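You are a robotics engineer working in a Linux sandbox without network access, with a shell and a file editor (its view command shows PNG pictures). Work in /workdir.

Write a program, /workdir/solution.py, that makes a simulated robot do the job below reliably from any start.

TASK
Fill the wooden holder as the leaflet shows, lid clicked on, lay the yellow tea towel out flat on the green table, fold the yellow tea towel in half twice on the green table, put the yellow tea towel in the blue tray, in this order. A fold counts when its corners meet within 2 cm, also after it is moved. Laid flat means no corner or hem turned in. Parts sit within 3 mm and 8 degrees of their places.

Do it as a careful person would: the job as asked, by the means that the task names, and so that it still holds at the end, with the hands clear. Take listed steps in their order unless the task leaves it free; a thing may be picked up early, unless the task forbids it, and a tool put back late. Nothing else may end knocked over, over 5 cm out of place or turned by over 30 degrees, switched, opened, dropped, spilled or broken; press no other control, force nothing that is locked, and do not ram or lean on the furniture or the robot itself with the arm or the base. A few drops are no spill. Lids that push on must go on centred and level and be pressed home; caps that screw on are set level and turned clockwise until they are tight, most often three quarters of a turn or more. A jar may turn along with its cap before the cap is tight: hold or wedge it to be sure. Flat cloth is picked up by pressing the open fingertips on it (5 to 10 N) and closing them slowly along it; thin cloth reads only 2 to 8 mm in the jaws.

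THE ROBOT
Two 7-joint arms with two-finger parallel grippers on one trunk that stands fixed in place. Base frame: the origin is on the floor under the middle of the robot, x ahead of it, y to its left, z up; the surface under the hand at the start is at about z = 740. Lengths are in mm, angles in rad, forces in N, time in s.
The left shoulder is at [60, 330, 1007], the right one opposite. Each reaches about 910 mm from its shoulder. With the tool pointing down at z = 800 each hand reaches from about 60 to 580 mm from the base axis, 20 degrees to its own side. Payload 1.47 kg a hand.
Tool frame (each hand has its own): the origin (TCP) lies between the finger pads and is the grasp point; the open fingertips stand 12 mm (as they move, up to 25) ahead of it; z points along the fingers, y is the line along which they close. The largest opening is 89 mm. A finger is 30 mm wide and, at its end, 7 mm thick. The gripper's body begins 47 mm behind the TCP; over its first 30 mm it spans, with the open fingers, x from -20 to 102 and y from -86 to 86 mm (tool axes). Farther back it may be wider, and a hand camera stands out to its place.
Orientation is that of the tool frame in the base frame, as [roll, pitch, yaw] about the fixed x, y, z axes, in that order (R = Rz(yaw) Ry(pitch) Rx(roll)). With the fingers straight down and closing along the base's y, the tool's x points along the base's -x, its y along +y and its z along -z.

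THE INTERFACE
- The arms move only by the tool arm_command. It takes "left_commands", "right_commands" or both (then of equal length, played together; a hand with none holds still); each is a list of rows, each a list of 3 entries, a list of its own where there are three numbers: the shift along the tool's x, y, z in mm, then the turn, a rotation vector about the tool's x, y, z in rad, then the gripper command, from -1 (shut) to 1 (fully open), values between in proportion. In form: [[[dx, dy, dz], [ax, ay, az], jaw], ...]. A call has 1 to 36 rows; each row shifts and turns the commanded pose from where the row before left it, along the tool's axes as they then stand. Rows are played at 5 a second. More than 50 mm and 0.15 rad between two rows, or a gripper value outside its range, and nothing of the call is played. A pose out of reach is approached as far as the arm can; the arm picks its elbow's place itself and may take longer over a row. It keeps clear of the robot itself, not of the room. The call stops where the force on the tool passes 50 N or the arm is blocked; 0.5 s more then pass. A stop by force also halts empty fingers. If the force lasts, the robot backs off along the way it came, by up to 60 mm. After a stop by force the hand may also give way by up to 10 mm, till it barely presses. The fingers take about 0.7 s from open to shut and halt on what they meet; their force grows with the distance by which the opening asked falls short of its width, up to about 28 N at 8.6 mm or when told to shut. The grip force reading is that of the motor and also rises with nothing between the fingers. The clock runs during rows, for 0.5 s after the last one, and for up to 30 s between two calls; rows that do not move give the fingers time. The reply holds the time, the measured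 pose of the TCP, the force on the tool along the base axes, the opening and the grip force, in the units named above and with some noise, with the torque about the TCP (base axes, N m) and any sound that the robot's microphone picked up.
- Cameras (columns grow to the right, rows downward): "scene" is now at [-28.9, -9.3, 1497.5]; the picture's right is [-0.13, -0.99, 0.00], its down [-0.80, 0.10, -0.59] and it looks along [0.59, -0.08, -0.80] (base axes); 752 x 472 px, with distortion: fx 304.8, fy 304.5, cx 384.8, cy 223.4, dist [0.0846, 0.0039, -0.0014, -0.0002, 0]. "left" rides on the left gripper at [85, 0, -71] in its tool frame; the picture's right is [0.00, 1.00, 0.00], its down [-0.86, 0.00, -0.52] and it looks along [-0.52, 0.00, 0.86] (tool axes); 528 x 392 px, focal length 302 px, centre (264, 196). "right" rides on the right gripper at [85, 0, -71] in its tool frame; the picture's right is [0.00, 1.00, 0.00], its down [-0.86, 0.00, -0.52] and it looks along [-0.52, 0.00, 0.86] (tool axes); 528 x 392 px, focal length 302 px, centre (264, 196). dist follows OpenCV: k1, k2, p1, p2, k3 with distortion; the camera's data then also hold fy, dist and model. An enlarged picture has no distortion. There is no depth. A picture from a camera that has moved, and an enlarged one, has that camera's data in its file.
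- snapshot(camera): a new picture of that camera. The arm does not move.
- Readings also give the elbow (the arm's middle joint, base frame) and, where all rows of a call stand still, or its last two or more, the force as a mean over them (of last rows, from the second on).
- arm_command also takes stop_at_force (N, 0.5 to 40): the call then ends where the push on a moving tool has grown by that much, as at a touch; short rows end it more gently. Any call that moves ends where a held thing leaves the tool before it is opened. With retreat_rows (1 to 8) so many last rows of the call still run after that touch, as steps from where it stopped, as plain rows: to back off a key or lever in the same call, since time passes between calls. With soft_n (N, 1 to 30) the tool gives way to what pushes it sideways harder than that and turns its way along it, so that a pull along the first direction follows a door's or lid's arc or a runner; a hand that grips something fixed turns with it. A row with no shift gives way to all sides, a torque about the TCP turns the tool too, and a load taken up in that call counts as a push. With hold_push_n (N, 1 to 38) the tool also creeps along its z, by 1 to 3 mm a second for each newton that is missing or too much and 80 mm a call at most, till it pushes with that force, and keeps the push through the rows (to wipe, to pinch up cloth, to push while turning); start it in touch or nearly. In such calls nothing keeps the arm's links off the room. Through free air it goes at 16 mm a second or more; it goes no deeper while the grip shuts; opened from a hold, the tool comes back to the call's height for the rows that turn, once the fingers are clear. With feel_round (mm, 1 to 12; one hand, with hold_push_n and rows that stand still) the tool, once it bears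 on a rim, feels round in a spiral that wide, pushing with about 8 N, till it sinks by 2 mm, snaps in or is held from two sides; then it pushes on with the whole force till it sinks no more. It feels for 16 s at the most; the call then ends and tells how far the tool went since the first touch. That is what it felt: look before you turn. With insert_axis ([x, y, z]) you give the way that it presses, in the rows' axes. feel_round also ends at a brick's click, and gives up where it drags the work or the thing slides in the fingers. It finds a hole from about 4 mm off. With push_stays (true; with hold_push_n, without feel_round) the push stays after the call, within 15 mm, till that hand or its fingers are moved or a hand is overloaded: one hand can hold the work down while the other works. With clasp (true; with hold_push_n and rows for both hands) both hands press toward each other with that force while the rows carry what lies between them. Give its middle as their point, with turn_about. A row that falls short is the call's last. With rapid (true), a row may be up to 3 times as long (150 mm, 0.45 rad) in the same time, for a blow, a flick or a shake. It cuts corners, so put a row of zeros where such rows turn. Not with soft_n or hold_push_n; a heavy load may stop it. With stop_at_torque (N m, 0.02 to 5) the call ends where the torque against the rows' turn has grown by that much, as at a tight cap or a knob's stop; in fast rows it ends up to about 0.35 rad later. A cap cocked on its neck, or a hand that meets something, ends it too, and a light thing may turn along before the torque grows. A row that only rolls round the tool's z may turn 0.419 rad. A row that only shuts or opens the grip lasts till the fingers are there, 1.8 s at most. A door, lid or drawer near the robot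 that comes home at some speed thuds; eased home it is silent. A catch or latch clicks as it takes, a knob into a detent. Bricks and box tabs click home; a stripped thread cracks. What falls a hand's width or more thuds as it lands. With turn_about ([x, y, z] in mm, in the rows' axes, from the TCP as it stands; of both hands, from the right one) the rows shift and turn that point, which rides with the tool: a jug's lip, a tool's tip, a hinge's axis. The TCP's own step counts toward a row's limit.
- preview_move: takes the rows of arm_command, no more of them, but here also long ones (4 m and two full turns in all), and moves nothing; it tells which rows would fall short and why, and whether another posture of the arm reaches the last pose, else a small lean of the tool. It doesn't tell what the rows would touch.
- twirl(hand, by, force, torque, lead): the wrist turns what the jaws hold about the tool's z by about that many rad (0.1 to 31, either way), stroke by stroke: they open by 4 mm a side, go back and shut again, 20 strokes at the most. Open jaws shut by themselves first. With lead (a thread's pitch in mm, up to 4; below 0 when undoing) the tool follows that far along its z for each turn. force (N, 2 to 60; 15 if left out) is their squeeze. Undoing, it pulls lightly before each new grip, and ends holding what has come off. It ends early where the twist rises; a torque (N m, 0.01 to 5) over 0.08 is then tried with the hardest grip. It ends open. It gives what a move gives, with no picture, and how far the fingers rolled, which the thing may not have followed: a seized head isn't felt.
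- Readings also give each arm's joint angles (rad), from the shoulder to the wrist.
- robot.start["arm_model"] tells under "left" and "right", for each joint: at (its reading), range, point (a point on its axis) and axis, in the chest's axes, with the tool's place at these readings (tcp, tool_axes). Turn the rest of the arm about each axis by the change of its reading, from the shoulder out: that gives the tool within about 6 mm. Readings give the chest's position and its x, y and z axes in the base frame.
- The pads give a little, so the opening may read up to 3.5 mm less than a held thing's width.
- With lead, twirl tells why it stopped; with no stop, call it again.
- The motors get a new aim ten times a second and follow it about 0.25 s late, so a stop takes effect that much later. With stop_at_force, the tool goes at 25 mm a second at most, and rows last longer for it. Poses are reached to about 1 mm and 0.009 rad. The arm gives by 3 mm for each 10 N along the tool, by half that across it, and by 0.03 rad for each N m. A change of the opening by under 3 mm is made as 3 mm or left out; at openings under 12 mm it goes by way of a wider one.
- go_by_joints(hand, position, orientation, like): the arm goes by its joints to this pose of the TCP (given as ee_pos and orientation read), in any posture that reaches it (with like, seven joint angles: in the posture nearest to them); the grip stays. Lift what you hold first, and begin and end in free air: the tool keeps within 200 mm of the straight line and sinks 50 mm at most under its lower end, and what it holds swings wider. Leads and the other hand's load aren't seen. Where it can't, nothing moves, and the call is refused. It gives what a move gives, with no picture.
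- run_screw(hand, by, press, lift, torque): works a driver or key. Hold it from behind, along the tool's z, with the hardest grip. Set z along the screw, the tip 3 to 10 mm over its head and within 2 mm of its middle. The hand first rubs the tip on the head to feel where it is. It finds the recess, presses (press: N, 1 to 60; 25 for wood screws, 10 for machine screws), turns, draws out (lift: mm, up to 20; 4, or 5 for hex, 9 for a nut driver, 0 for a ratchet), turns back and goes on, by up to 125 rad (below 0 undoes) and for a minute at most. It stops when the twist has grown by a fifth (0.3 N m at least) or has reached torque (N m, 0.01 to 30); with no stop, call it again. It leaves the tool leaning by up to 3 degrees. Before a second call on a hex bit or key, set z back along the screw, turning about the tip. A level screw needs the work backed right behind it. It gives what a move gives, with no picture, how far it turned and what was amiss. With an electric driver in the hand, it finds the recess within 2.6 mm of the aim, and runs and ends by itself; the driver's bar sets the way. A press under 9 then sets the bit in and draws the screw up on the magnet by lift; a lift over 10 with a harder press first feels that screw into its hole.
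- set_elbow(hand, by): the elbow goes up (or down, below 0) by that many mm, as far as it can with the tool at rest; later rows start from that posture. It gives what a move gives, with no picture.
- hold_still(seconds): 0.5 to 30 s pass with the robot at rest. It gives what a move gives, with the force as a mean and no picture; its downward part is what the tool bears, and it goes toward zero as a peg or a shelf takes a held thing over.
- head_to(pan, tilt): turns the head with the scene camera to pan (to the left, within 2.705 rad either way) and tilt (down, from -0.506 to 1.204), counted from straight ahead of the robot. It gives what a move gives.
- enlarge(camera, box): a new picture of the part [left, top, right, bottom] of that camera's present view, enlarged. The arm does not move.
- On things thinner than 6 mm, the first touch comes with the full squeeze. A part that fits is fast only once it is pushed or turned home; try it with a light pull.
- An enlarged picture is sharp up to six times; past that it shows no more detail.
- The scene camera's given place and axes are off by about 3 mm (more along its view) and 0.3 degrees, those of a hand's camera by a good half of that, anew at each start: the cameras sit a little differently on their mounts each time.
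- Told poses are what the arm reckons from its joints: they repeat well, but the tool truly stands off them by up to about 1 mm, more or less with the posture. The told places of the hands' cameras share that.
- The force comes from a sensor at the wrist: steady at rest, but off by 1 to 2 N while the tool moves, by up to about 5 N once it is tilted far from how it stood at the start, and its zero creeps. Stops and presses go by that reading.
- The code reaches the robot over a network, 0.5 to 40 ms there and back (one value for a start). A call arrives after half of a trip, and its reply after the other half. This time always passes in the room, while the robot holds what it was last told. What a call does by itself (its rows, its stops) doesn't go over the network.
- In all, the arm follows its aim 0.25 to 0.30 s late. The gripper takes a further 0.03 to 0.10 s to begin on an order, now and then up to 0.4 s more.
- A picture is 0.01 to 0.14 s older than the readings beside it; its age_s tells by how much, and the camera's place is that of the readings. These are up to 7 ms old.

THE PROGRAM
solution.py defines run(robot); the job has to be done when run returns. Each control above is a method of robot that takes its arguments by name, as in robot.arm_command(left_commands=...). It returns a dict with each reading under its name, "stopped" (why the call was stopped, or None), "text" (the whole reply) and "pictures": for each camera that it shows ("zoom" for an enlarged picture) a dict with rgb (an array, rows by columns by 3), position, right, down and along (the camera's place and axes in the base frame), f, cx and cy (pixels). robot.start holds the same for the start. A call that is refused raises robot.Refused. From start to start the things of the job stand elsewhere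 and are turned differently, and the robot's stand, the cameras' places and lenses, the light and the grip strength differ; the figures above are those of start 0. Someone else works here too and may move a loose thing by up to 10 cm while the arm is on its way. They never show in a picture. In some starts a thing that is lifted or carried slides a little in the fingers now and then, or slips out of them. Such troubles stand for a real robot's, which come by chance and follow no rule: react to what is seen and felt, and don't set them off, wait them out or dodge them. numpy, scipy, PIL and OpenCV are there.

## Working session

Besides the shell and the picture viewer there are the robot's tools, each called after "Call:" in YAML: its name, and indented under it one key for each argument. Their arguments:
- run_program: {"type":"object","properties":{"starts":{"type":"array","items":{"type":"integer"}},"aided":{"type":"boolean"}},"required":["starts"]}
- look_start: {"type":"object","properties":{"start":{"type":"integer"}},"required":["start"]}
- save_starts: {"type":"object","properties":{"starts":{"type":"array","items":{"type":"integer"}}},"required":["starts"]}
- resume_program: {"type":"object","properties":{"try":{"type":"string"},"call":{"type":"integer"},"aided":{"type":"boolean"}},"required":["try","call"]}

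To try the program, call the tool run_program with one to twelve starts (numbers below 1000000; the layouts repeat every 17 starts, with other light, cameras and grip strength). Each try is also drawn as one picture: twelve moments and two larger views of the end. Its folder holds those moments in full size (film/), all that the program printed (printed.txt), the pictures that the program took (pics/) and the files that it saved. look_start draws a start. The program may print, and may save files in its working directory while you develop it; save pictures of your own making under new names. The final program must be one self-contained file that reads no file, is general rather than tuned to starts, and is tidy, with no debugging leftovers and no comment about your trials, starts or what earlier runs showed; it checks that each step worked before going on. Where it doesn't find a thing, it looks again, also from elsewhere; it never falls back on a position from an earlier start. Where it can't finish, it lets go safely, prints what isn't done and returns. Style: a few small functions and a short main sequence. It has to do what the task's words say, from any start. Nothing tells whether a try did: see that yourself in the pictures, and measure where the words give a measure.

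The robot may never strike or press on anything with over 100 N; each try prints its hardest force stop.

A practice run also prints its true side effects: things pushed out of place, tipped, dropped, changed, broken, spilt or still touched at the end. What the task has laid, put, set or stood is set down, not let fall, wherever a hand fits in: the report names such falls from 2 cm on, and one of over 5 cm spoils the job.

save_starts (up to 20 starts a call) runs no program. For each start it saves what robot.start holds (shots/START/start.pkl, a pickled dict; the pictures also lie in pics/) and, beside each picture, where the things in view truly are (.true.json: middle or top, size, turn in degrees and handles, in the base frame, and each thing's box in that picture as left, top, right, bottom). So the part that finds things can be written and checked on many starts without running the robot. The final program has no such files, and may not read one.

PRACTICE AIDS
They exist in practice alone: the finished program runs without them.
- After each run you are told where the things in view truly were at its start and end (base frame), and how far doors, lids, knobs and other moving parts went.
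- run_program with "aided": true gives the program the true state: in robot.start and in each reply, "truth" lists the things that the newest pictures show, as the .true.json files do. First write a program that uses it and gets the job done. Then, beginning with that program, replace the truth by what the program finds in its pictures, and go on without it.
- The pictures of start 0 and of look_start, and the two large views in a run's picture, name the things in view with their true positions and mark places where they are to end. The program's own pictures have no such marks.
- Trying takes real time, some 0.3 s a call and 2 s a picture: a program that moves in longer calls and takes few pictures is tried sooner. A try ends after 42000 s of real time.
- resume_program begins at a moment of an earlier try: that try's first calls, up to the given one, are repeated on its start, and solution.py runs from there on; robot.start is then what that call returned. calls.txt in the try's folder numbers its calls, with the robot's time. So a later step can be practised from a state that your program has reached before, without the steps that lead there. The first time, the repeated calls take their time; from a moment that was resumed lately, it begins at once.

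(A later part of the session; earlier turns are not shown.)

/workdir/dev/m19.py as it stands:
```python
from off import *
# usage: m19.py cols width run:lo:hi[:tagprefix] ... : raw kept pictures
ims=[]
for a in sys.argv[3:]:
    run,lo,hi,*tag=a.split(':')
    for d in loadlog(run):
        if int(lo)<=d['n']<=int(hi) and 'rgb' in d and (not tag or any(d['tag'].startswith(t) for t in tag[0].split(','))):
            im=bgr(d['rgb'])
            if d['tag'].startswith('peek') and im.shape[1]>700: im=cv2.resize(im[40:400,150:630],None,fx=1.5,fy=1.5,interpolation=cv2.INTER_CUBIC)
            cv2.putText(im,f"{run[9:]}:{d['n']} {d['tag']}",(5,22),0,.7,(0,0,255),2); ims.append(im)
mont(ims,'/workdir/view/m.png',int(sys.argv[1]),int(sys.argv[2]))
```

```bash
cd /workdir; cat dev/e10.py; echo ------; cat dev/e14.py; echo -----; cat dev/e15.py; grep -l "along" runs/0[12]*/notes.txt | head -20; grep -h VARIANT runs/0[12]*/notes.txt | cut -c1-200 | head -40
```

```text
def run(robot):
    robot = Tap(robot); rig = Rig(robot); hand = 'right'
    rig.park('right'); rig.park('left')
    view = rig.view('scene'); table = find_table(view)
    th = robot.truth['wooden holder']
    t = Towel(rig, table, pose(th['centre'][:2], TABLE, np.radians(th['yaw'])))
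    cloth = t.observe(); tray, turn = t.find_tray()
    gap = V['gap']; note('VARIANT', V)
    crease = cloth.sides()[2]; out = heading(crease.outward)
    xy = np.array([612.5, -67.7]) + turned([0, V['along']], crease.outward)
    pin = xy - V['depth'] * out
    p = pinch_pose(hand, pin + gap / 2 * out, crease.outward + np.pi / 2, gap, 0)[1]
    p = tips_at(p + np.r_[0, 0, 0, 0, -V['tilt'] * out], at_height(pin + gap / 2 * out, TABLE), gap)
    rig.move({hand: upright(hand, p, TABLE + 150, p[3])}, gap=gap)
    rig.move({hand: raised(p, 30)}, step=25, rest=1)
    rig.move({hand: raised(p, -8)}, step=5, stop_at_force=3)
    rig.play({hand: [(rig.pose(hand) + np.r_[(g - gap) / 2 * out, finger_reach(g) - finger_reach(gap), 0, 0, 0], g) for g in [*np.linspace(gap, 0, 10), 0]]}, hold_push_n=V['force'])
    rig.move({hand: raised(rig.pose(hand), 16)}, step=8)
    t.twist[hand] = rig.pose(hand)[3] - crease.outward
    spot = t.tips(hand)[:2]; towel_close(rig, 'gripped', spot, rig.width(hand))
    outward = -np.pi / 2 + wrap(turn, np.pi)
    def across(offset, z): return t.holding(hand, tray + offset * heading(outward), z, outward, V['nod'] * heading(outward))
    end = tray - 170 * heading(outward); knee = np.array([end[0], spot[1]])
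    s = np.linspace(0, 1, 7)[1:]
    path = [t.holding(hand, (1 - u) ** 2 * spot + 2 * u * (1 - u) * knee + u * u * end, V['low'], crease.outward + u * (outward - crease.outward)) for u in s]
    t.carry({hand: path[:3]}, 15); towel_close(rig, 'turning', t.tips(hand))
    t.carry({hand: path[3:]}, 15); towel_close(rig, 'turned', t.tips(hand))
    for off, z in V['stops']:
        t.carry({hand: across(off, z)}, 12); towel_close(rig, f'at {off} {z}', t.tips(hand))
    t.release(40); t.observe('tray')
    note('real', time.time()-robot.t0)
V = dict(gap=78, depth=60, along=0, tilt=0.04, force=8, nod=0, low=25, stops=[(-140, 65), (-90, 65), (-30, 50), (35, 20)])
------
def corners(rig):
    rig.view('scene')
    return np.array(TAP.truth['yellow tea towel']['own_corners'], float)
def layer_trials(rig, trials, hand='right'):
    """Two-layer pinches at the near hems; logs the take-up of each layer on each side."""
    C = corners(rig)
    for n, v in enumerate(trials):
        v = dict(dict(gap=78, force=8, pitch=0.25, inset=32, off=0, bal=0, comp=1, until=14, rows=10, roll=0), **v); gap = v['gap']
        order = np.argsort(C[:, 1]); R, L = order[:2], order[2:]
        left = unit((C[L].mean(0) - C[R].mean(0))[:2]); ahead = turned(left, -np.pi / 2)
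        spot = C[:, :2].mean(0) + v['inset'] * ahead + v['off'] * left
        p = pinch_pose(hand, spot, angle_of(-ahead), gap, 0, v['pitch'])[1]
        p = tips_at(p + np.r_[0, 0, 0, 0, v['roll'] * left], placed(p, [0, 0, -finger_reach(gap)]), gap)
        if n == 0: rig.move({hand: upright(hand, p, TABLE + 120, p[3])}, gap=gap)
        rig.move({hand: raised(p, 25)}, gap=gap); rig.move({hand: raised(p, 10)}, rest=3)
        T0, F0 = np.dot(rig.state[hand + '_torque'][:2], ahead), rig.force(hand)
        def load():
            F = rig.force(hand) - F0
            return round(F[2], 1), round(F[:2] @ left, 1), round(np.dot(rig.state[hand + '_torque'][:2], ahead) - T0, 3)
        rig.move({hand: raised(p, -8)}, step=5, stop_at_force=3)
        rig.play({hand: [(rig.pose(hand), gap)] * 3}, hold_push_n=v['force'], push_stays=True); loads = [load()]
        for _ in range(v['bal']):
            q = rig.pose(hand); tip = placed(q, [0, 0, -finger_reach(gap)])
            T = loads[-1][2] - loads[-1][1] * finger_reach(gap) / 1000
            q = tips_at(q + np.r_[0, 0, 0, 0, 0.04 * T * left], tip, gap)
            rig.play({hand: [(q, gap)] * 3}, hold_push_n=v['force'], push_stays=True); loads.append(load())
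        t0 = TAP.t
        rig.play({hand: [(raised(rig.pose(hand), v['comp'] * (finger_reach(g) - finger_reach(gap))), g) for g in [*np.linspace(gap, v['until'], v['rows']), v['until']]]}, hold_push_n=v['force'])
        w, t1 = rig.width(hand), TAP.t - t0; loads.append(load())
        view = rig.view(hand); keep('pinched', rig.close_view(hand, view, prism(box(90, 90) + spot, TABLE, TABLE + 30)))
        D = corners(rig); took = (D - C)[:, :2] @ left
        pair = {0: 1, 1: 0, 2: 3, 3: 2}
        note('TRIAL', {k: x for k, x in v.items() if k in trials[n]}, 'took L/R', *[f'{k}{pair[k]}: {-took[k]:.0f}/{took[pair[k]]:.0f}' for k in sorted(L)], 'of', (gap - w) / 2, 'loads', *[list(map(float, x)) for x in loads], 't', t1)
        rig.play({hand: [(raised(rig.pose(hand), finger_reach(g) - finger_reach(w)), g) for g in [*np.linspace(w, gap, 8), gap]]}, hold_push_n=v['force'])
        rig.move({hand: raised(rig.pose(hand), 25)})
        E = corners(rig); note('   back', ((E - C)[:, :2] @ left).round(), 'z', E[:, 2] - TABLE, TAP.truth['yellow tea towel']['top_z']); C = E
def run(robot):
    robot = Tap(robot); rig = Rig(robot)
    rig.park('right'); rig.park('left')
    layer_trials(rig, V['trials'])
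    note('real', time.time()-robot.t0)
V = dict()
-----
def corners(rig):
    rig.view('scene')
    return np.array(TAP.truth['yellow tea towel']['own_corners'], float)
def run(robot):
    robot = Tap(robot); rig = Rig(robot); v = V; gap = v['gap']
    C = np.array([[433., 105, 741], [493, -205, 741], [493, -205, 741], [433, 105, 741]]) if 'yellow tea towel' not in TAP.truth else None
    rig.park('right'); rig.park('left'); C = corners(rig); note('VARIANT', V)
    order = np.argsort(C[:, 1]); R, L = order[:2], order[2:]; pair = {0: 1, 1: 0, 2: 3, 3: 2}
    left = unit((C[L].mean(0) - C[R].mean(0))[:2]); ahead = turned(left, -np.pi / 2); mid = C[:, :2].mean(0) + v['off'] * left
    P = {'right': pinch_pose('right', mid + v['inset'] * ahead, angle_of(-ahead), gap, 0, v['pitch'])[1],
         'left': pinch_pose('left', mid + (226 - v['far']) * ahead, angle_of(ahead), v['fgap'], 0, 0)[1]}
    P['right'] = tips_at(P['right'] + np.r_[0, 0, 0, 0, v['roll'] * left], placed(P['right'], [0, 0, -finger_reach(gap)]), gap)
    G = {'right': gap, 'left': v['fgap']}
    def tell(tag, pic=False):
        D = corners(rig); took = (D - C)[:, :2] @ left
        note(tag, *[f'{k}{pair[k]}: {-took[k]:.0f}/{took[pair[k]]:.0f}' for k in sorted(L)], 'z', (D[:, 2] - TABLE).round(), 'F/T/w',
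             *[f"{rig.force(h)[2]:.1f}/{np.dot(rig.state[h + '_torque'][:2], ahead):.2f}/{rig.width(h):.1f}" for h in P])
        if pic: view = rig.view('right'); keep(tag, rig.close_view('right', view, prism(box(110, 110) + rig.pose('right')[:2], TABLE, TABLE + 40)))
    for h in P:
        rig.move({h: [upright(h, P[h], TABLE + 130, P[h][3], P[h][4:]), raised(P[h], 25)]}, gap=G[h], rest=1)
    for hands in v['order']:
        for h in hands: rig.move({h: raised(P[h], -8)}, step=5, stop_at_force=4)
        if v['pre']: rig.play({h: [(rig.pose(h), G[h])] * 3 for h in hands}, hold_push_n=v['force'], push_stays=True)
        rig.play({h: [(raised(rig.pose(h), v['comp'] * (finger_reach(g) - finger_reach(G[h]))), g) for g in [*np.linspace(G[h], v['until'], v['rows']), v['until']]] for h in hands}, hold_push_n=v['force'])
        tell('closed', v['pic'])
        if v['until']:
            rig.move({h: raised(rig.pose(h), v['ease']) for h in hands}); rig.move({h: rig.pose(h) for h in hands}, gap=0, rest=1)
        rig.move({h: raised(rig.pose(h), 16) for h in hands}, step=8)
    tell('lifted', v['pic'])
    rig.move({h: upright(h, rig.pose(h), rig.pose(h)[2] + 170, rig.pose(h)[3], rig.pose(h)[4:]) for h in P}, step=15, rest=2); tell('hanging')
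    note('real', time.time()-robot.t0)
V = dict(gap=78, fgap=78, force=8, pitch=0.25, inset=26, far=26, off=0, comp=1, until=14, rows=10, roll=0, pre=0, ease=6, order=[('right', 'left')], pic=1)
runs/018_start9/notes.txt
runs/019_start9/notes.txt
runs/026_start31/notes.txt
[6 513s] VARIANT {'gap': 78, 'inset': 26, 'force': 8, 'rows': 8, 'until': 22, 'ease': 5, 'order': 'both', 'nod': -0.5}
[7 563s] VARIANT {'gap': 78, 'depth': 60, 'along': 0, 'tilt': 0.04, 'follow': 1, 'force': 8, 'until': (45, 25, 0), 'nod': 0}
[6 563s] VARIANT {'gap': 78, 'depth': 60, 'along': 0, 'tilt': 0.04, 'force': 8, 'nod': 0, 'low': 25, 'stops': [(-140, 65), (-90, 65), (-30, 50), (35, 20)]}
[3 447s] VARIANT {'gap': 56, 'inset': 26, 'off': 0, 'force': 8, 'until': (42, 28, 14, 0), 'pitch': 0, 'comp': 1, 'pic': True}
[3 447s] VARIANT {'gap': 64, 'inset': 26, 'off': 1.5, 'force': 8, 'until': (48, 32, 16, 0), 'pitch': 0, 'comp': 1, 'pic': False}
[3 447s] VARIANT {'gap': 78, 'inset': 26, 'off': 1.5, 'force': 8, 'until': (64, 48, 32, 16, 0), 'pitch': 0, 'comp': 1, 'pic': False}
[3 447s] VARIANT {'gap': 36, 'inset': 26, 'off': 5, 'force': 8, 'until': (24, 12, 0), 'pitch': 0, 'comp': 1, 'pic': True}
[5 447s] VARIANT {}
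[5 447s] VARIANT {}
[46 570s] VARIANT {'iron': 3}
[91 684s] VARIANT {'iron': 0, 'back': 15}
[134 799s] VARIANT {'grip': 'diag', 'back': 0}
```

```bash
cd /workdir; python3 dev/m19.py 3 640 050_start127:470:520; grep -n "FOLD1\|STAGE\|RIDGE\|cone\|FOLD2\|PINCHED" runs/050_start127/notes.txt | tail -14 | cut -c1-250
```

```text
132:[410 777s] PINCHED left+right 40 0 8 ok [2.8, 2.8] [-0.11  0.4  -0.05] [-0.11 -0.    0.  ]
138:[428 828s] PINCHED left+right 40 0 8 ok [2.3, 2.8] [-0.26  0.39 -0.1 ] [-0.4   0.    0.01]
145:[440 860s] STAGE 1
150:[452 889s] PINCHED left+right 36 0 8 ok [2.8, 2.8] [-1.72  0.   -0.  ] [ 1.44  0.01 -0.  ]
154:[464 914s] FOLD1 area 74 [315. 226. 316. 230.] [0.84, 0.82, 0.74, 0.71] [[283, -87, 745], [348, 220, 742], [350, 222, 741], [285, -87, 743]] open 0.51 top 750.0 sides [314.   3. 316.   3.] diag [316. 313.]
156:[464 914s] STAGE 2
161:[476 937s] PINCHED right 78 14 8 ok [4.4] [-0.2  0.   0. ]
162:[479 937s]   cone right [[308, -88, 745], [374, 211, 742], [376, 213, 741], [310, -88, 743]] open 0.44 top 790.0 sides [306.   3. 308.   3.] diag [309. 306.]
163:[485 951s] PINCHED left 78 14 8 ok [6.0] [-0.2   0.25 -0.05]
164:[488 951s]   cone left [[296, -54, 745], [338, 169, 743], [345, 184, 741], [298, -53, 743]] open 0.39 top 797.0 sides [227.  17. 242.   3.] diag [243. 226.]
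165:[490 952s] RIDGE left true [ 118. -102. -117.  118.] w 6.0 4.4
170:[504 977s] FOLD2 area 38 [226. 158. 222. 163.] [0.84, 0.75, 0.53, 0.49] [[318, 80, 749], [331, 83, 741], [313, 78, 741], [313, 76, 747]] open 0.26 top 756.0 sides [16. 19.  6.  7.] diag [10. 20.]
172:[504 977s] STAGE 3
175:[513 991s] PINCHED right 74 14 8 ok [6.0] [ 0.79  0.   -0.  ]
```

View /workdir/view/m.png

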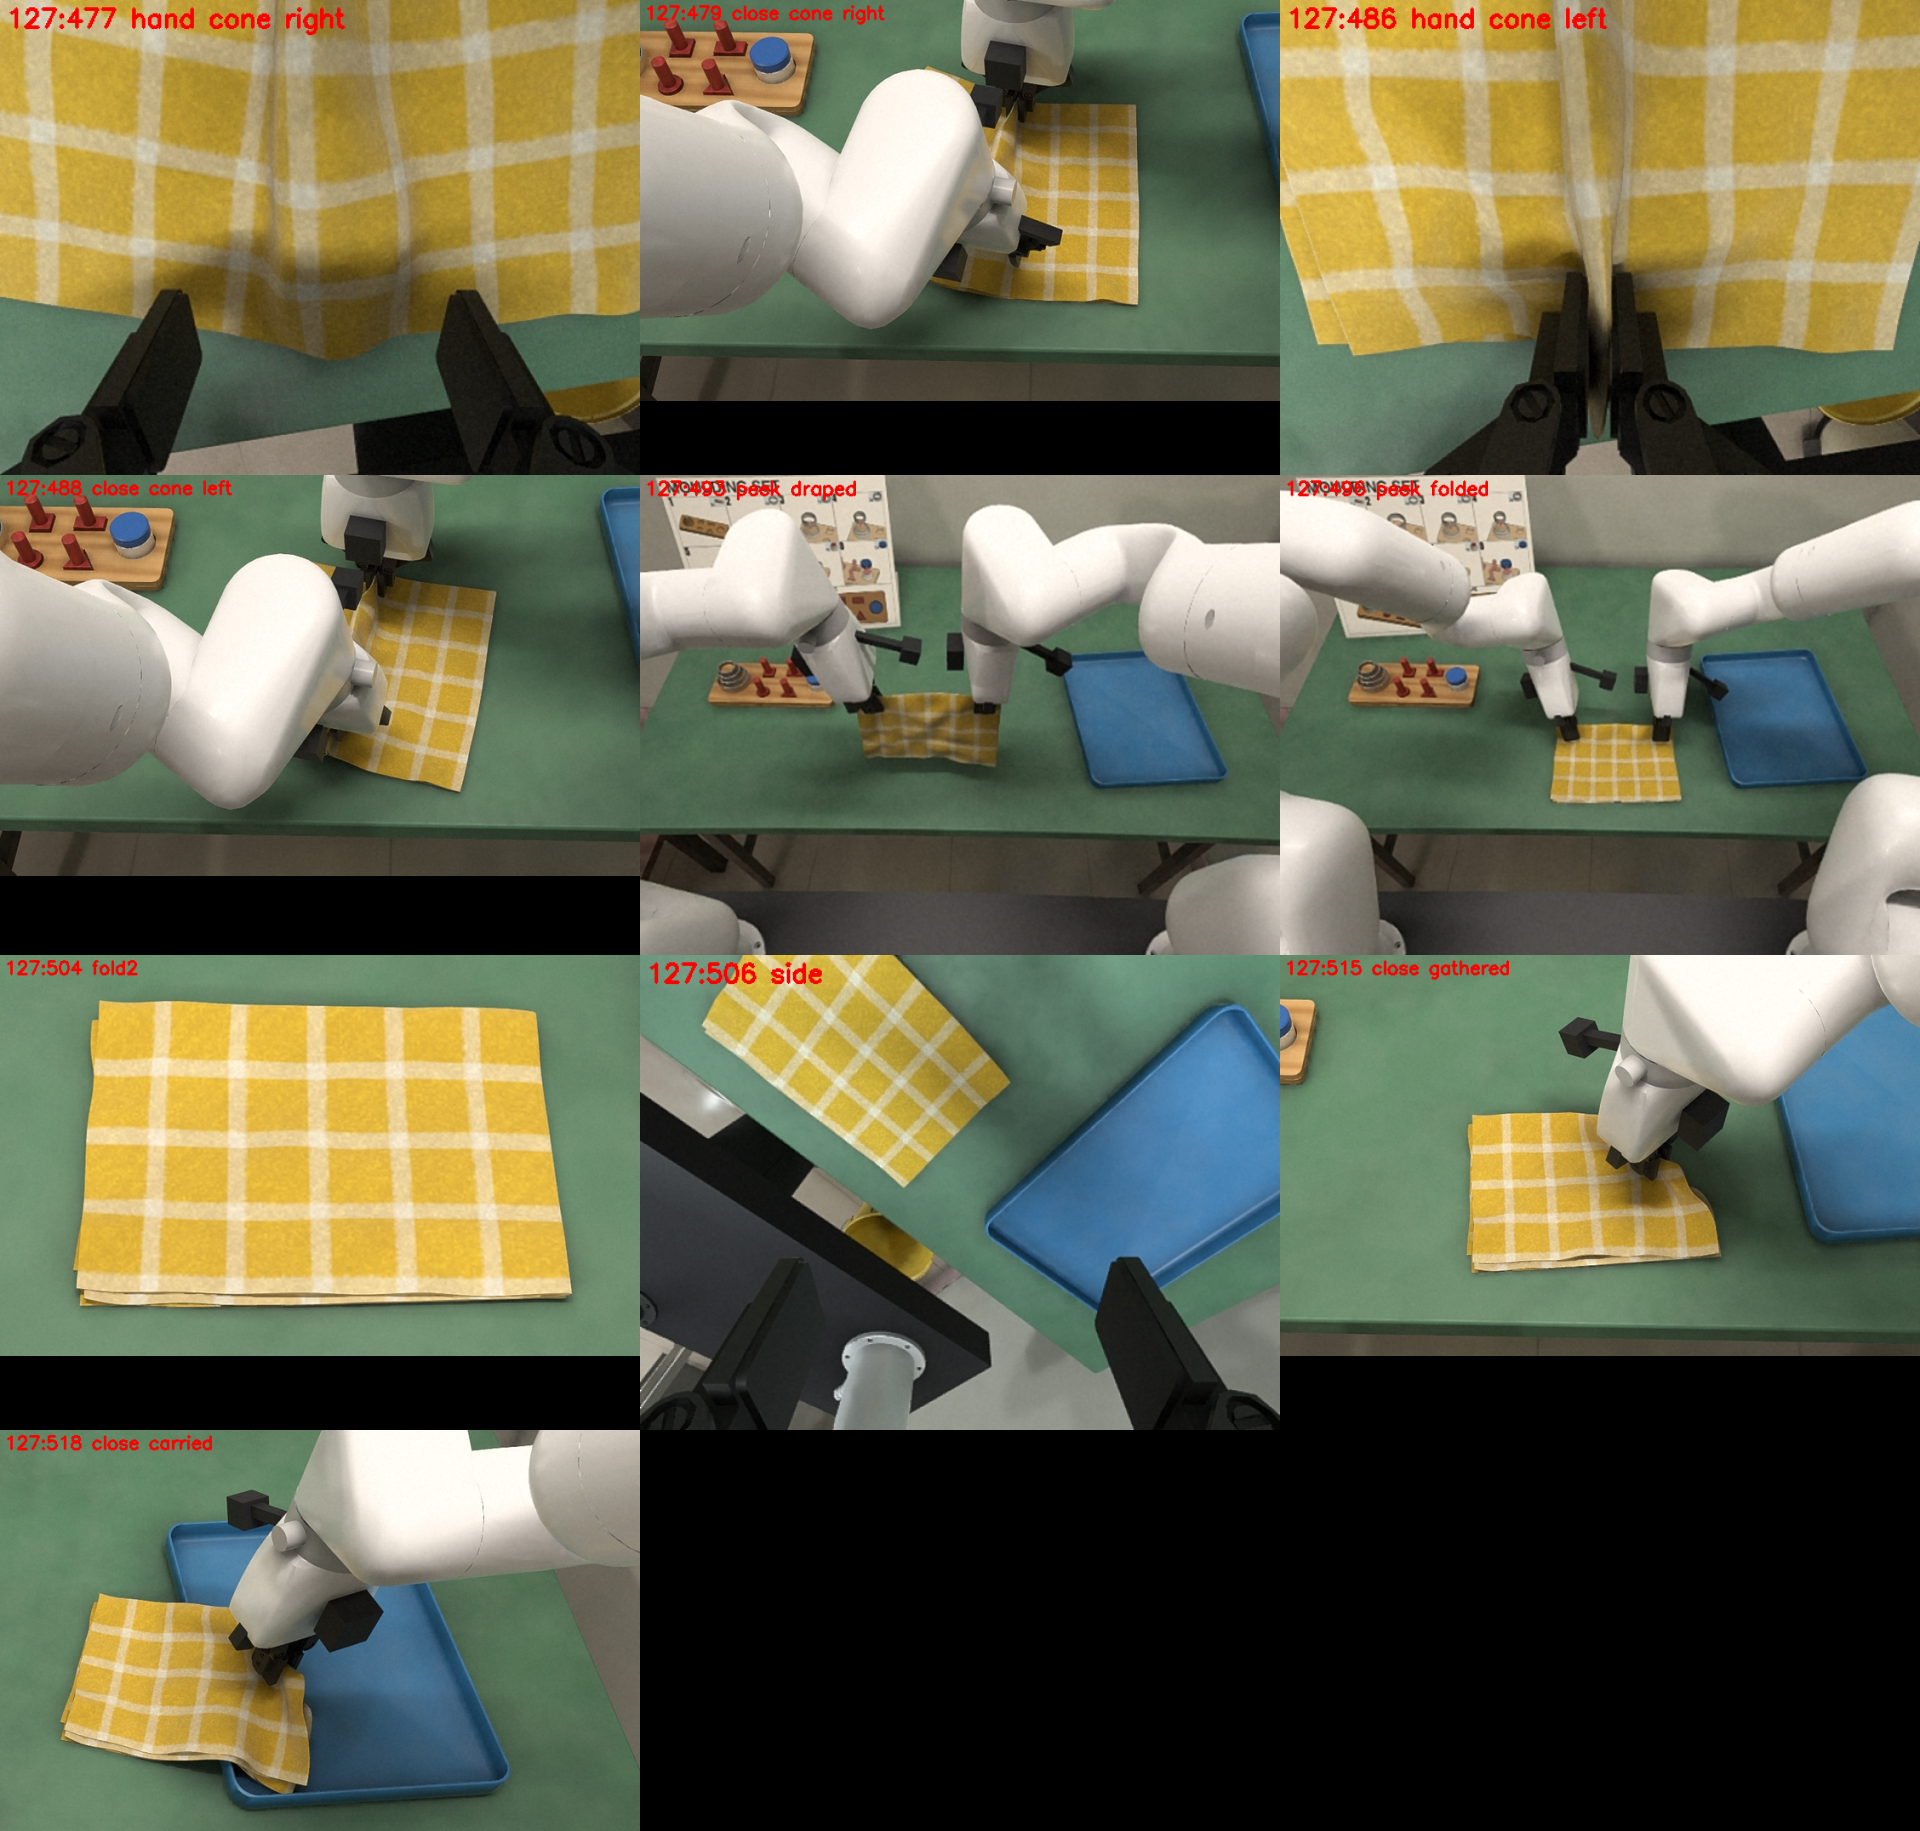

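```bash
cd /workdir; grep -l "TRIAL\|lifted\|CYCLE" runs/0*/notes.txt | head -30; cat dev/e16.py | sed -n 3,40p | cut -c1-260
```

```text
runs/011_start9/notes.txt
runs/012_start9/notes.txt
runs/013_start9/notes.txt
runs/016_start9/notes.txt
runs/017_start9/notes.txt
runs/018_start9/notes.txt
runs/021_start9/notes.txt
runs/022_start9/notes.txt
runs/023_start9/notes.txt
runs/024_start9/notes.txt
runs/025_start9/notes.txt
runs/030_start9/notes.txt
runs/031_start9/notes.txt
runs/032_start9/notes.txt
runs/043_start104/notes.txt
    return np.array(TAP.truth['yellow tea towel']['own_corners'], float)[:, :2]
def ridge_cycles(t, cloth, variants):
    rig = t.rig; hems, _, crease, _ = cloth.sides(); depth = np.linalg.norm(hems.xy - crease.xy)
    near = "left" if hems.xy[1] > crease.xy[1] else "right"; far = OTHER[near]; C = corners(rig)
    for n, (gap, until) in enumerate(variants):
        order = np.argsort(C[:, 1]); R, L = order[:2], order[2:]
        left = unit(C[L].mean(0) - C[R].mean(0)); ahead = turned(left, -np.pi / 2); mid = C.mean(0); a = angle_of(ahead)
        if a * SIDE[near] > -0.08 or np.linalg.norm(C[L[0]] - C[L[1]]) > 25 or np.linalg.norm(C[R[0]] - C[R[1]]) > 25: note('cycles end', a); break
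        G = {near: (pinch_pose(near, mid + 35 * ahead, a + np.pi, gap, 0, 0.25)[1], a + np.pi), far: (pinch_pose(far, mid + (depth - 26) * ahead, a, gap, 0, 0)[1], a)}
        for h, (p, _) in G.items(): rig.move({h: ([upright(h, p, TABLE + 140, p[3], p[4:])] if n == 0 else []) + [raised(p, 45)]}, gap=gap)
        note('BEFORE', ((C - mid) @ heading(a + np.pi / 2) * (1 if near == 'right' else -1)).round())
        if t.pinch(G, gap, until):
            rig.move({h: raised(rig.pose(h), 34 - t.tips(h)[2]) for h in G}, step=8)
            ridge_note(t, near, f'g{gap}u{until}')
            t.iron(gap + 8, {h: np.zeros(2) for h in G}, 6)
        C = corners(rig); width = (C[L].mean(0) - C[R].mean(0)) @ left; note('   width', width)
        if width < 308:
            side = 1 if (C.mean(0) - hems.xy) @ left < 0 else -1; shift = side * (width / 2 - 45) * left
            rig.move({h: raised(p, 35) + np.r_[shift, 0, 0, 0, 0] for h, (p, _) in G.items()}, gap=30, rest=1)
            for h, (p, _) in G.items(): rig.move({h: raised(rig.pose(h), -40)}, step=5, stop_at_force=3)
            rig.play({h: [(rig.pose(h) + np.r_[s * side * (325 - width) * left, 0, 0, 0, 0], 30) for s in np.linspace(0, 1, 6)] for h in G}, hold_push_n=4)
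            rig.move({h: raised(rig.pose(h), 40) for h in G})
            C = corners(rig); note('   smoothed', (C[L].mean(0) - C[R].mean(0)) @ left)
def run(robot):
    robot = Tap(robot); rig = Rig(robot)
    rig.park('right'); rig.park('left')
    table = find_table(rig.view('scene'))
    f = Filling(rig, table)
    try:
        f.fill()
    except Trouble as e:
        note('TROUBLE', e); print(e); return
    note('PART1 DONE real', time.time()-robot.t0, 'scene error', rig.scene_error, 'holder', f.holder)
    rig.park('left')
    table = find_table(rig.view('scene'))
    t = Towel(rig, table, f.holder)
    TRY['limit'] = robot.t + 600
    try:
```

```bash
cd /workdir; grep -h "RIDGE" runs/04[2-9]*/notes.txt runs/050*/notes.txt | cut -c1-120
```

```text
[594 1093s] RIDGE left true [-118.  120.  145. -115.] w 4.0 4.4
[330 565s] RIDGE left true [-117.  117.  115. -108.] w 4.1 5.1
[423 827s] RIDGE left true [ 113. -135. -117.  117.] w 4.7 3.9
[524 1028s] RIDGE right true [-131.  118.  120. -126.] w 12.5 4.8
[653 1328s] RIDGE right true [ 111. -123. -137.  112.] w 4.0 6.8
[366 651s] RIDGE left true [-119.  117.  119. -100.] w 4.0 4.0
[352 601s] RIDGE right true [ 121. -120. -123.  117.] w 4.9 4.9
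[632 1264s] RIDGE right true [-104.  118.  119.  -98.] w 4.5 5.9
[407 776s] RIDGE left true [-119.   94.  117. -117.] w 4.0 3.6
[621 1260s] RIDGE right true [-123.  121.  119. -117.] w 6.8 4.4
[504 1043s] RIDGE right true [-118.  115.   94.  -70.] w 4.8 5.2
[499 952s] RIDGE left true [-114.  122.  136. -109.] w 4.3 4.3
[26 565s] RIDGE left true [-119.  117.  117. -118.] w 4.9 4.3
[387 700s] RIDGE left true [-112.  117.  121.  -96.] w 4.5 6.7
[781 1638s] RIDGE left true [-119.   97.  115. -117.] w 4.5 6.7
[741 1543s] RIDGE left true [ 128. -102. -102.  121.] w 4.3 3.6
[459 897s] RIDGE left true [ 124. -117. -116.  111.] w 3.8 4.5
[694 1490s] RIDGE left true [ 115. -102. -115.  117.] w 4.8 7.0
[437 851s] RIDGE left true [-117.  110.  101. -115.] w 5.2 8.1
[536 995s] RIDGE left true [ 117. -103. -113.  105.] w 6.0 5.2
[456 857s] RIDGE left true [-113.  118.  134. -104.] w 4.4 4.0
[490 952s] RIDGE left true [ 118. -102. -117.  118.] w 6.0 4.4
[626 1180s] RIDGE left true [-136.  110.  102. -120.] w 4.0 8.4
[345 572s] RIDGE left true [-101.  121.  120.  -95.] w 5.2 7.5
[797 1692s] RIDGE left true [ 115.  -99. -115.  113.] w 4.9 4.3
[506 1032s] RIDGE left true [ 119. -115. -119.   98.] w 4.3 4.3
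```

```bash
cd /workdir; cat runs/030_start9/notes.txt runs/031_start9/notes.txt runs/032_start9/notes.txt | cut -c1-230 | head -90
```

```text
[12 526s] TRIAL {'force': 8, 'off': 0} took L/R 01: 39/39 32: 38/39 of 31.8 loads [7.8, -0.4, -0.131] [8.1, -0.2, -0.153] t 3.8
[15 529s]    back [-4.  8.  9. -2.] z [1. 9. 1. 1.] 754.0
[23 562s] TRIAL {'force': 20, 'off': 40} took L/R 01: 30/44 32: 33/43 of -6.9 loads [12.9, 0.8, 0.014] [19.4, 0.2, -0.333] t 26.8
[26 600s]    back [-29.  37.  36. -30.] z [5. 9. 1. 4.] 771.0
[34 646s] TRIAL {'gap': 50, 'force': 20, 'off': -40} took L/R 01: 85/-13 32: 51/-17 of -20.5 loads [16.2, 0.0, -0.145] [19.8, -0.6, -0.102] t 41.3
[37 650s]    back [-91. -15. -20. -55.] z [1. 8. 1. 1.] 768.0
[45 660s] TRIAL {'gap': 50, 'force': 8, 'off': 20} took L/R 01: 0/24 32: -13/15 of 17.8 loads [7.8, -0.8, -0.04] [9.0, -1.2, -0.1] t 4.5
[48 664s]    back [22. 11.  4. 33.] z [1. 8. 1. 5.] 771.0
[58 675s] TRIAL {'force': 8, 'off': -20, 'bal': 2} took L/R 01: 33/39 32: 23/39 of 31.6 loads [7.9, -0.8, -0.078] [8.3, -0.5, -0.139] [7.9, -0.5, -0.034] [7.5, -0.9, -0.001] t 4.0
[61 679s]    back [2. 0. 2. 6.] z [ 1. 11.  1.  6.] 772.0
[69 711s] TRIAL {'force': 20, 'pitch': 0, 'off': 0} took L/R 01: 40/49 32: 33/39 of -6.5 loads [10.0, -0.2, -0.003] [21.1, -0.6, -0.15] t 26.7
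[72 744s]    back [-35.  38.  31. -27.] z [ 1. 22.  2.  8.] 778.0
[72 744s] real 1071.03
[3 513s] VARIANT {'gap': 78, 'fgap': 78, 'force': 8, 'pitch': 0.25, 'inset': 26, 'far': 26, 'off': 0, 'comp': 1, 'until': 14, 'rows': 10, 'roll': 0, 'pre': 0, 'ease': 6, 'order': [('right', 'left')], 'pic': 1}
[9 529s] closed 01: 26/35 32: 22/36 z [2. 8. 1. 1.] F/T/w 9.5/-0.16/14.8 7.6/0.02/14.4
[15 537s] lifted 01: 36/60 32: 32/51 z [2. 7. 1. 1.] F/T/w -0.7/-0.04/4.4 0.1/0.00/4.4
[19 541s] hanging 01: 156/136 32: 153/158 z [64. 82. 62. 60.] F/T/w -0.7/-0.04/4.4 0.2/-0.05/4.4
[19 541s] real 119.43
[3 513s] VARIANT {'gap': 78, 'fgap': 78, 'force': 8, 'pitch': 0.25, 'inset': 36, 'far': 26, 'off': 5, 'comp': 1, 'until': 14, 'rows': 10, 'roll': 0, 'pre': 0, 'ease': 6, 'order': [('right', 'left')], 'pic': 1}
[9 529s] closed 01: 29/35 32: 31/33 z [1. 8. 1. 1.] F/T/w 9.7/-0.06/14.8 7.8/0.04/14.8
[15 537s] lifted 01: 44/35 32: 40/32 z [2. 9. 1. 1.] F/T/w -0.3/-0.01/3.7 0.2/0.01/6.3
[19 540s] hanging 01: 153/140 32: 148/159 z [70. 69. 45. 66.] F/T/w -0.3/-0.00/3.7 0.3/0.01/6.3
[19 540s] real 150.68
```

```bash
cd /workdir; for d in runs/033*; do echo $d; grep -h "BEFORE\|RIDGE\|width\|smoothed\|cycles end" $d/notes.txt | cut -c1-110 | sed 's/^\[[0-9]* [0-9]*s\]//' | tr '\n' '|'; echo; done
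```

```text
runs/033_start51

runs/033_start52

runs/033_start53
left_grip_width: 2.1|
runs/033_start54

runs/033_start55
 BEFORE [ 157. -157. -158.  158.]| RIDGE g66u14 seen [119.  119.5] [122.  120.5] true [ 116. -116. -116.  117.] w 4.3 4.0|    width 313.74| BEFORE [ 157. -157. -157.  157.]| RIDGE g78u14 seen [118.  120.5] [105. 102.] true [ 118. -119. -119.  119.] w 4.8 4.0|    width 313.87| RIDGE real seen [118.5 122. ] [111. 122.] true [ 118. -117. -118.  118.] w 6.0 12.0|
runs/033_start56

runs/033_start57

runs/033_start58
left_grip_width: 2.7| BEFORE [ 160. -155. -160.  155.]| RIDGE g78u14 seen [122.5 133.5] [118.5 116. ] true [ 120. -122. -132.  115.] w 4.9 4.6|    width 310.45| BEFORE [ 158. -152. -158.  152.]| RIDGE g54u0 seen [118. 130.] [119.  130.5] true [ 113. -113. -122.  112.] w 4.2 5.3|    width 303.79|    smoothed 307.96| BEFORE [ 154. -150. -158.  154.]| RIDGE g66u14 seen [121.5 133. ] [119. 117.] true [ 118. -121. -131.  115.] w 4.6 4.9|    width 310.02| BEFORE [ 158. -150. -161.  152.]| RIDGE g54u14 seen [135. 137.] [119.5 133. ] true [ 135. -119. -133.  131.] w 8.0 4.9|    width 305.71|    smoothed 309.62| BEFORE [ 158. -149. -162.  153.]| RIDGE g78u24 seen [120. 134.] [105. 121.] true [ 120. -112. -132.  116.] w 8.4 12.2|    width 309.02| RIDGE real seen [124. 132.] [107. 120.] true [ 124. -114. -130.  119.] w 12.5 12.5|
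runs/033_start59

runs/033_start60
 BEFORE [ 161. -152. -156.  147.]| RIDGE g66u14 seen [127.5 121. ] [133. 118.] true [ 119. -116. -119.  106.] w 4.3 3.6|    width 302.79|    smoothed 306.56| BEFORE [ 160. -152. -155.  147.]| RIDGE g78u14 seen [122. 113.] [126.5 102.5] true [ 116. -101. -112.  102.] w 5.3 6.0|    width 233.75|    smoothed 252.98| BEFORE [ 134. -121. -132.  119.]| RIDGE g54u14 seen [106.5 100. ] [121.5  85. ] true [  95.  -81. -101.   82.] w 4.3 4.3|    width 254.22|    smoothed 266.51| BEFORE [ 140. -125. -141.  126.]| RIDGE g78u0 seen [105.5  98.5] [102.   76.5] true [  99.  -86. -100.   85.] w 4.3 6.0|    width 274.5|    smoothed 301.61| BEFORE [ 157. -146. -156.  144.]| RIDGE g78u24 seen [126.5 118. ] [129.  102.5] true [ 119. -108. -117.  106.] w 11.5 6.5|    width 299.29|    smoothed 303.89| RIDGE real seen [122.5 111. ] [119.5 117.5] true [ 115.  -95. -105.  102.] w 4.8 4.3|
runs/033_start61

runs/033_start62
```

```bash
cd /workdir; python3 -c "import mujoco" 2>&1 | tail -1; cat > dev/m41.py <<'EOF'
import re,glob,sys,numpy as np
np.set_printoptions(suppress=True,linewidth=200)
# fold-1 trace: true aim errors, draped asymmetry, final offsets
for f in sorted(sum([glob.glob(f'/workdir/runs/{p}*/notes.txt') for p in sys.argv[1:]],[])):
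    on=False
    for l in open(f):
        if 'STAGE 1' in l: on=True; out=f.split('/')[-2][4:]+' '+l.split()[0]; aims={}
        if not on: continue
        m=re.search(r'\[\[.*?\]\]',l)
        if m: C=np.array(eval(m[0]),float)
        if '] side ' in l and m:
            hand=l.split()[3]; v=re.findall(r'\[([-\d\. e]+)\]',l.split('] side')[1].split('[[')[0])
            if len(v)<2: continue
            xy=np.array(v[0].split(),float)+np.array(v[1].split(),float)
            o=np.argsort(C[:,1]); S=o[2:] if hand=='left' else o[:2]; S=S[np.argsort(C[S,0])]; aims[hand]=S
            u=C[S[1],:2]-C[S[0],:2]; L=np.linalg.norm(u); u/=L
            out+=f' | {hand[0]} L{L:.0f} fromnear {(xy-C[S[0],:2])@u-225:+.1f}'
        if 'PINCHED' in l: out+=' w'+re.search(r'\[[\d\., ]+\]',l.split('PINCHED')[1])[0]
        if 'draped' in l and m and len(aims)==2: out+=' | dz(far-near) '+' '.join(f"{C[S[1],2]-C[S[0],2]:+.0f}" for S in aims.values())
        if 'FOLD1' in l and m:
            if len(aims)==2: out+=' | fin '+' '.join(str((C[S[1]]-C[S[0]]).astype(int)) for S in aims.values())
            print(out); on=False
EOF
python3 dev/m41.py 039 042 050
```

```text
start102 [554 | l L446 fromnear +4.3 | r L453 fromnear +2.3 w[2.4, 2.9] | dz(far-near) +5 +2 | fin [  1  -6 -11] [ 3 -7 -2]
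start104 [290 | l L454 fromnear +1.8 | r L452 fromnear -0.5 w[3.5, 2.7] | dz(far-near) +2 -1 | fin [ 2  0 -2] [-2 -1 -2]
start106 [383 | l L444 fromnear -1.1 | r L439 fromnear -3.5 w[2.3, 3.1] | dz(far-near) -3 -12 | fin [ 0  4 -8] [-13   6  -2]
start108 [486 | l L449 fromnear +4.4 | r L442 fromnear -2.7 w[2.8, 2.0] | dz(far-near) +3 -1 | fin [ 2 -2 -2] [ 1 -3 -3]
start108 [615 | l L452 fromnear +2.3 | r L449 fromnear -1.8 w[2.8, 2.8] | dz(far-near) +4 +1 | fin [ 2  1 -6] [ 3 -3 -1]
start110 [326 | l L413 fromnear -0.7 | r L395 fromnear -2.9 w[2.0, 2.0] | dz(far-near) +1 -4 | fin [5 3 2] [-5  5 -1]
start112 [312 | l L454 fromnear +3.1 | r L452 fromnear +5.9 w[2.4, 2.4] | dz(far-near) +1 +3 | fin [ 1  4 -2] [ 0  3 -2]
start112 [592 | l L449 fromnear +1.3 | r L452 fromnear +6.7 w[2.4, 2.4] | dz(far-near) +2 +2 | fin [ 4 -2 -2] [ 0 -4 -3]
start114 [367 | l L454 fromnear +1.5 | r L451 fromnear -1.9 w[2.3, 2.7] | dz(far-near) +0 -1 | fin [ 2 -7 -1] [ -4 -16 -16]
start115 [583 | l L453 fromnear +0.6 | r L453 fromnear +0.4 w[2.8, 2.8] | dz(far-near) -1 +2 | fin [ 0  2 -2] [ 1 -5 -2]
start117 [464 | l L452 fromnear +2.5 | r L449 fromnear -3.3 w[3.0, 3.0] | dz(far-near) +4 -26 | fin [-1 20 -2] [ -8 -50  -2]
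start118 [459 | l L452 fromnear +1.4 | r L456 fromnear -3.6 w[2.4, 1.9] | dz(far-near) +5 +0 | fin [ 2 -4 -2] [-1 -6 -1]
start119 [337 | l L446 fromnear +2.7 | r L444 fromnear +3.1 w[2.5, 2.0] | dz(far-near) +7 -2 | fin [ 3  1 -1] [-1  4 -1]
start119 [598 | l L453 fromnear +3.1 | r L454 fromnear +3.1 w[2.5, 2.8] | dz(far-near) +15 +2 | fin [17 -2 -5] [ 4  5 -2]
start119 [731 | l L454 fromnear +2.1 | r L456 fromnear +4.0 w[2.5, 2.8] | dz(far-near) +1 +1 | fin [-1 -4 -5] [ 1 -6 -2]
start120 [555 | l L433 fromnear -0.8 | r L446 fromnear -6.8 w[2.5, 2.5] | dz(far-near) +40 -2 | fin [44 14  5] [ 5 27 -2]
start120 [693 | l L438 fromnear +1.8 | r L455 fromnear +4.3 w[2.5, 2.5] | dz(far-near) +2 +4 | fin [-2 -5 -4] [ 3 -7 -3]
start122 [409 | l L443 fromnear +1.9 | r L456 fromnear +3.2 w[2.6, 2.6] | dz(far-near) +1 +0 | fin [-1 -4 -7] [ 1 -8 -2]
start122 [644 | l L451 fromnear +2.2 | r L454 fromnear +0.9 w[2.9, 2.6] | dz(far-near) +1 +2 | fin [ 2  1 -3] [ 1 -3 -1]
start123 [387 | l L449 fromnear +1.3 | r L453 fromnear -1.7 w[2.9, 2.3] | dz(far-near) +2 +2 | fin [ 3 -1 -3] [-1  0 -3]
start124 [378 | l L449 fromnear -3.9 | r L456 fromnear +0.9 w[2.4, 2.8] | dz(far-near) -20 +1 | fin [-19 -10  -3] [  2 -18  -1]
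start125 [389 | l L419 fromnear +0.3 | r L412 fromnear -6.9 w[2.4, 2.4] | dz(far-near) -8 -7 | fin [-11 -11   0] [-10 -24 -13]
start125 [486 | l L452 fromnear +2.7 | r L437 fromnear +1.4 w[2.4, 2.4] | dz(far-near) +5 +15 | fin [ 2  4 -2] [18 10  0]
start125 [752 | l L448 fromnear -0.4 | r L446 fromnear +0.5 w[2.4, 2.4] | dz(far-near) -19 +4 | fin [-23 -19   1] [ -3 -36 -10]
start126 [406 | l L455 fromnear +1.5 | r L454 fromnear +2.1 w[2.7, 2.7] | dz(far-near) -1 +1 | fin [-1 -5 -1] [-1 -9 -2]
start126 [587 | l L450 fromnear +0.4 | r L455 fromnear +3.5 w[2.3, 2.3] | dz(far-near) -8 +1 | fin [-18 -17   3] [  1 -20  -1]
start126 [668 | l L452 fromnear +0.5 | r L453 fromnear +2.2 w[2.7, 2.3] | dz(far-near) +2 +3 | fin [-11   0  -8] [ 2 -5 -1]
start127 [440 | l L449 fromnear +1.6 | r L401 fromnear -3.0 w[2.8, 2.8] | dz(far-near) +2 +4 | fin [ 2  2 -1] [ 2  0 -2]
start128 [576 | l L449 fromnear +2.9 | r L457 fromnear +3.6 w[2.5, 2.9] | dz(far-near) +3 +1 | fin [ 3  2 -3] [ 1  1 -2]
start129 [295 | l L451 fromnear +1.1 | r L438 fromnear +3.9 w[2.3, 2.0] | dz(far-near) +2 +10 | fin [ 3  3 -2] [-2  1 -2]
start129 [747 | l L452 fromnear +1.0 | r L445 fromnear +1.9 w[2.9, 2.9] | dz(far-near) +0 +3 | fin [ 3  8 -4] [ 0  0 -2]
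start130 [456 | l L432 fromnear -2.7 | r L454 fromnear +1.3 w[2.7, 2.7] | dz(far-near) +11 +0 | fin [-2 -3 -3] [ 0 -4 -1]
```

```bash
cd /workdir; ls runs/050_start127; sed -n 445,456p runs/050_start127/calls.txt | cut -c1-600; grep -c . runs/050_start127/printed.txt
```

```text
calls.txt
film
film.png
log.pkl
notes.txt
pics
printed.txt
solution.py
445 871.7 s snapshot
446 874.0 s arm_command
447 874.9 s arm_command
448 877.0 s arm_command
449 877.9 s arm_command
450 880.0 s arm_command
451 888.4 s arm_command
452 889.3 s arm_command
453 894.3 s arm_command
454 894.3 s snapshot
455 900.2 s arm_command
456 904.8 s arm_command
1
```

```bash
cd /workdir; for r in 021 022 023 024 025; do echo == $r; cut -c1-200 runs/${r}_start9/notes.txt | head -34; done
```

```text
== 021
[3 447s] VARIANT {'gap': 56, 'inset': 26, 'off': 0, 'force': 8, 'until': (42, 28, 14, 0), 'pitch': 0, 'comp': 1, 'pic': True}
[13 458s] touch F/T/w 7.6/0.09/56.2 7.8/0.23/57.4 A/D [ 1. -0.] B/C [ 0. -0.] z [1. 7. 4. 1.] 752.0
[19 460s] to 42 F/T/w 8.0/0.00/42.9 7.6/0.06/42.9 A/D [ 8. -1.] B/C [ 8. -1.] z [1. 7. 5. 1.] 754.0
[25 462s] to 28 F/T/w 8.6/0.07/28.5 7.8/0.01/28.1 A/D [15.  1.] B/C [16.  2.] z [1. 7. 2. 1.] 761.0
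[31 464s] to 14 F/T/w 8.8/0.00/14.8 7.6/0.04/14.1 A/D [23.  7.] B/C [22. 10.] z [1. 7. 1. 1.] 761.0
[37 466s] to 0 F/T/w 7.6/0.05/2.2 7.7/-0.02/3.3 A/D [26.  7.] B/C [33. 14.] z [1. 7. 1. 1.] 769.0
[43 467s] lifted F/T/w 0.1/-0.05/2.2 -0.6/-0.05/3.0 A/D [26.  5.] B/C [32. 15.] z [1. 7. 1. 1.] 770.0
[45 471s] hanging F/T/w -0.1/0.03/2.2 -0.4/-0.06/3.0 A/D [226. 225.] B/C [201. 239.] z [52. 53. 52. 23.] 1002.0
[45 471s] tips [np.float64(248.6774505499352), np.float64(247.10033732152033)] real 97.24
== 022
[3 447s] VARIANT {'gap': 64, 'inset': 26, 'off': 1.5, 'force': 8, 'until': (48, 32, 16, 0), 'pitch': 0, 'comp': 1, 'pic': False}
[9 458s] touch F/T/w 6.4/-0.10/64.8 7.3/0.08/64.8 A/D [ 0. -0.] B/C [ 0. -0.] z [1. 7. 4. 1.] 752.0
[11 460s] to 48 F/T/w 8.2/-0.19/48.5 8.0/-0.00/47.4 A/D [ 9. -1.] B/C [ 9. -0.] z [1. 7. 5. 1.] 754.0
[13 462s] to 32 F/T/w 8.2/-0.25/32.6 8.1/0.03/32.6 A/D [14.  1.] B/C [16.  5.] z [1. 7. 4. 1.] 757.0
[15 464s] to 16 F/T/w 8.6/-0.16/15.9 7.4/-0.02/15.9 A/D [22.  9.] B/C [26. 13.] z [1. 7. 3. 1.] 756.0
[17 466s] to 0 F/T/w 7.5/-0.08/2.2 9.0/0.05/3.7 A/D [29. 20.] B/C [33. 21.] z [1. 7. 3. 1.] 759.0
[19 467s] lifted F/T/w 0.4/-0.03/2.2 -0.4/-0.06/3.7 A/D [29. 13.] B/C [33. 26.] z [1. 7. 3. 1.] 768.0
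[21 471s] hanging F/T/w 0.1/0.03/2.2 -0.5/0.01/3.7 A/D [231. 213.] B/C [213. 214.] z [52. 54. 54. 22.] 1003.0
[21 471s] tips [np.float64(248.3302984708945), np.float64(246.80003107263622)] real 81.71
== 023
[3 447s] VARIANT {'gap': 78, 'inset': 26, 'off': 1.5, 'force': 8, 'until': (64, 48, 32, 16, 0), 'pitch': 0, 'comp': 1, 'pic': False}
[9 458s] touch F/T/w 7.6/0.14/78.8 6.8/-0.00/78.4 A/D [ 0. -0.] B/C [ 4. -1.] z [1. 7. 4. 1.] 752.0
[11 460s] to 64 F/T/w 7.2/0.04/64.8 8.7/0.02/64.8 A/D [ 8. -1.] B/C [ 9. -1.] z [1. 7. 5. 1.] 754.0
[13 461s] to 48 F/T/w 7.7/0.11/48.5 8.3/0.05/48.8 A/D [16.  2.] B/C [16.  3.] z [1. 7. 2. 1.] 757.0
[15 463s] to 32 F/T/w 7.5/0.16/32.6 8.1/0.06/30.7 A/D [23. 11.] B/C [26. 12.] z [1. 7. 1. 1.] 763.0
[17 465s] to 16 F/T/w 8.4/0.09/14.1 8.0/0.03/15.9 A/D [33. 20.] B/C [34. 19.] z [1. 7. 1. 1.] 763.0
[19 472s] to 0 F/T/w 7.8/-0.04/3.3 7.9/0.03/6.7 A/D [33. 24.] B/C [36. 22.] z [1. 7. 1. 1.] 763.0
[21 473s] lifted F/T/w 0.6/-0.03/3.3 -0.1/-0.01/3.7 A/D [32. 27.] B/C [34. 25.] z [1. 7. 1. 1.] 769.0
[23 478s] hanging F/T/w 0.0/0.03/3.3 0.1/-0.01/3.7 A/D [226. 215.] B/C [208. 219.] z [49. 54. 51. 52.] 1002.0
[23 478s] tips [np.float64(247.86179022717033), np.float64(247.80008007253412)] real 114.9
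== 024
[11 467s] CYCLE g60 F8 k11 off+0.1 l L442 w 7.0>2.2 took 41/17 asym 24 r L441 w 3.3>3.3 took 46/41 asym 5
[23 480s] real 114.11
== 025
[3 447s] VARIANT {'gap': 36, 'inset': 26, 'off': 5, 'force': 8, 'until': (24, 12, 0), 'pitch': 0, 'comp': 1, 'pic': True}
[13 458s] touch F/T/w 7.8/0.06/35.9 8.8/0.09/36.6 A/D [ 0. -0.] B/C [ 0. -0.] z [1. 7. 4. 1.] 752.0
[19 460s] to 24 F/T/w 7.6/0.06/24.4 8.0/-0.01/24.4 A/D [ 5. -0.] B/C [ 6. -1.] z [1. 7. 4. 1.] 754.0
[25 464s] to 12 F/T/w 8.4/0.01/11.8 8.0/0.01/11.8 A/D [16.  5.] B/C [13. -0.] z [1. 7. 5. 1.] 758.0
[31 470s] to 0 F/T/w 6.7/-0.04/3.0 8.0/0.01/3.3 A/D [19.  5.] B/C [19.  5.] z [1. 7. 1. 1.] 762.0
[37 471s] lifted F/T/w 0.2/-0.03/3.0 -0.4/-0.04/3.0 A/D [19.  8.] B/C [19.  6.] z [1. 7. 2. 1.] 767.0
[39 476s] hanging F/T/w 0.0/-0.00/3.0 0.0/0.02/3.0 A/D [233. 208.] B/C [211. 215.] z [34. 37. 34. 39.] 1002.0
[39 476s] tips [np.float64(249.82036796505076), np.float64(247.60030828186962)] real 115.29
```

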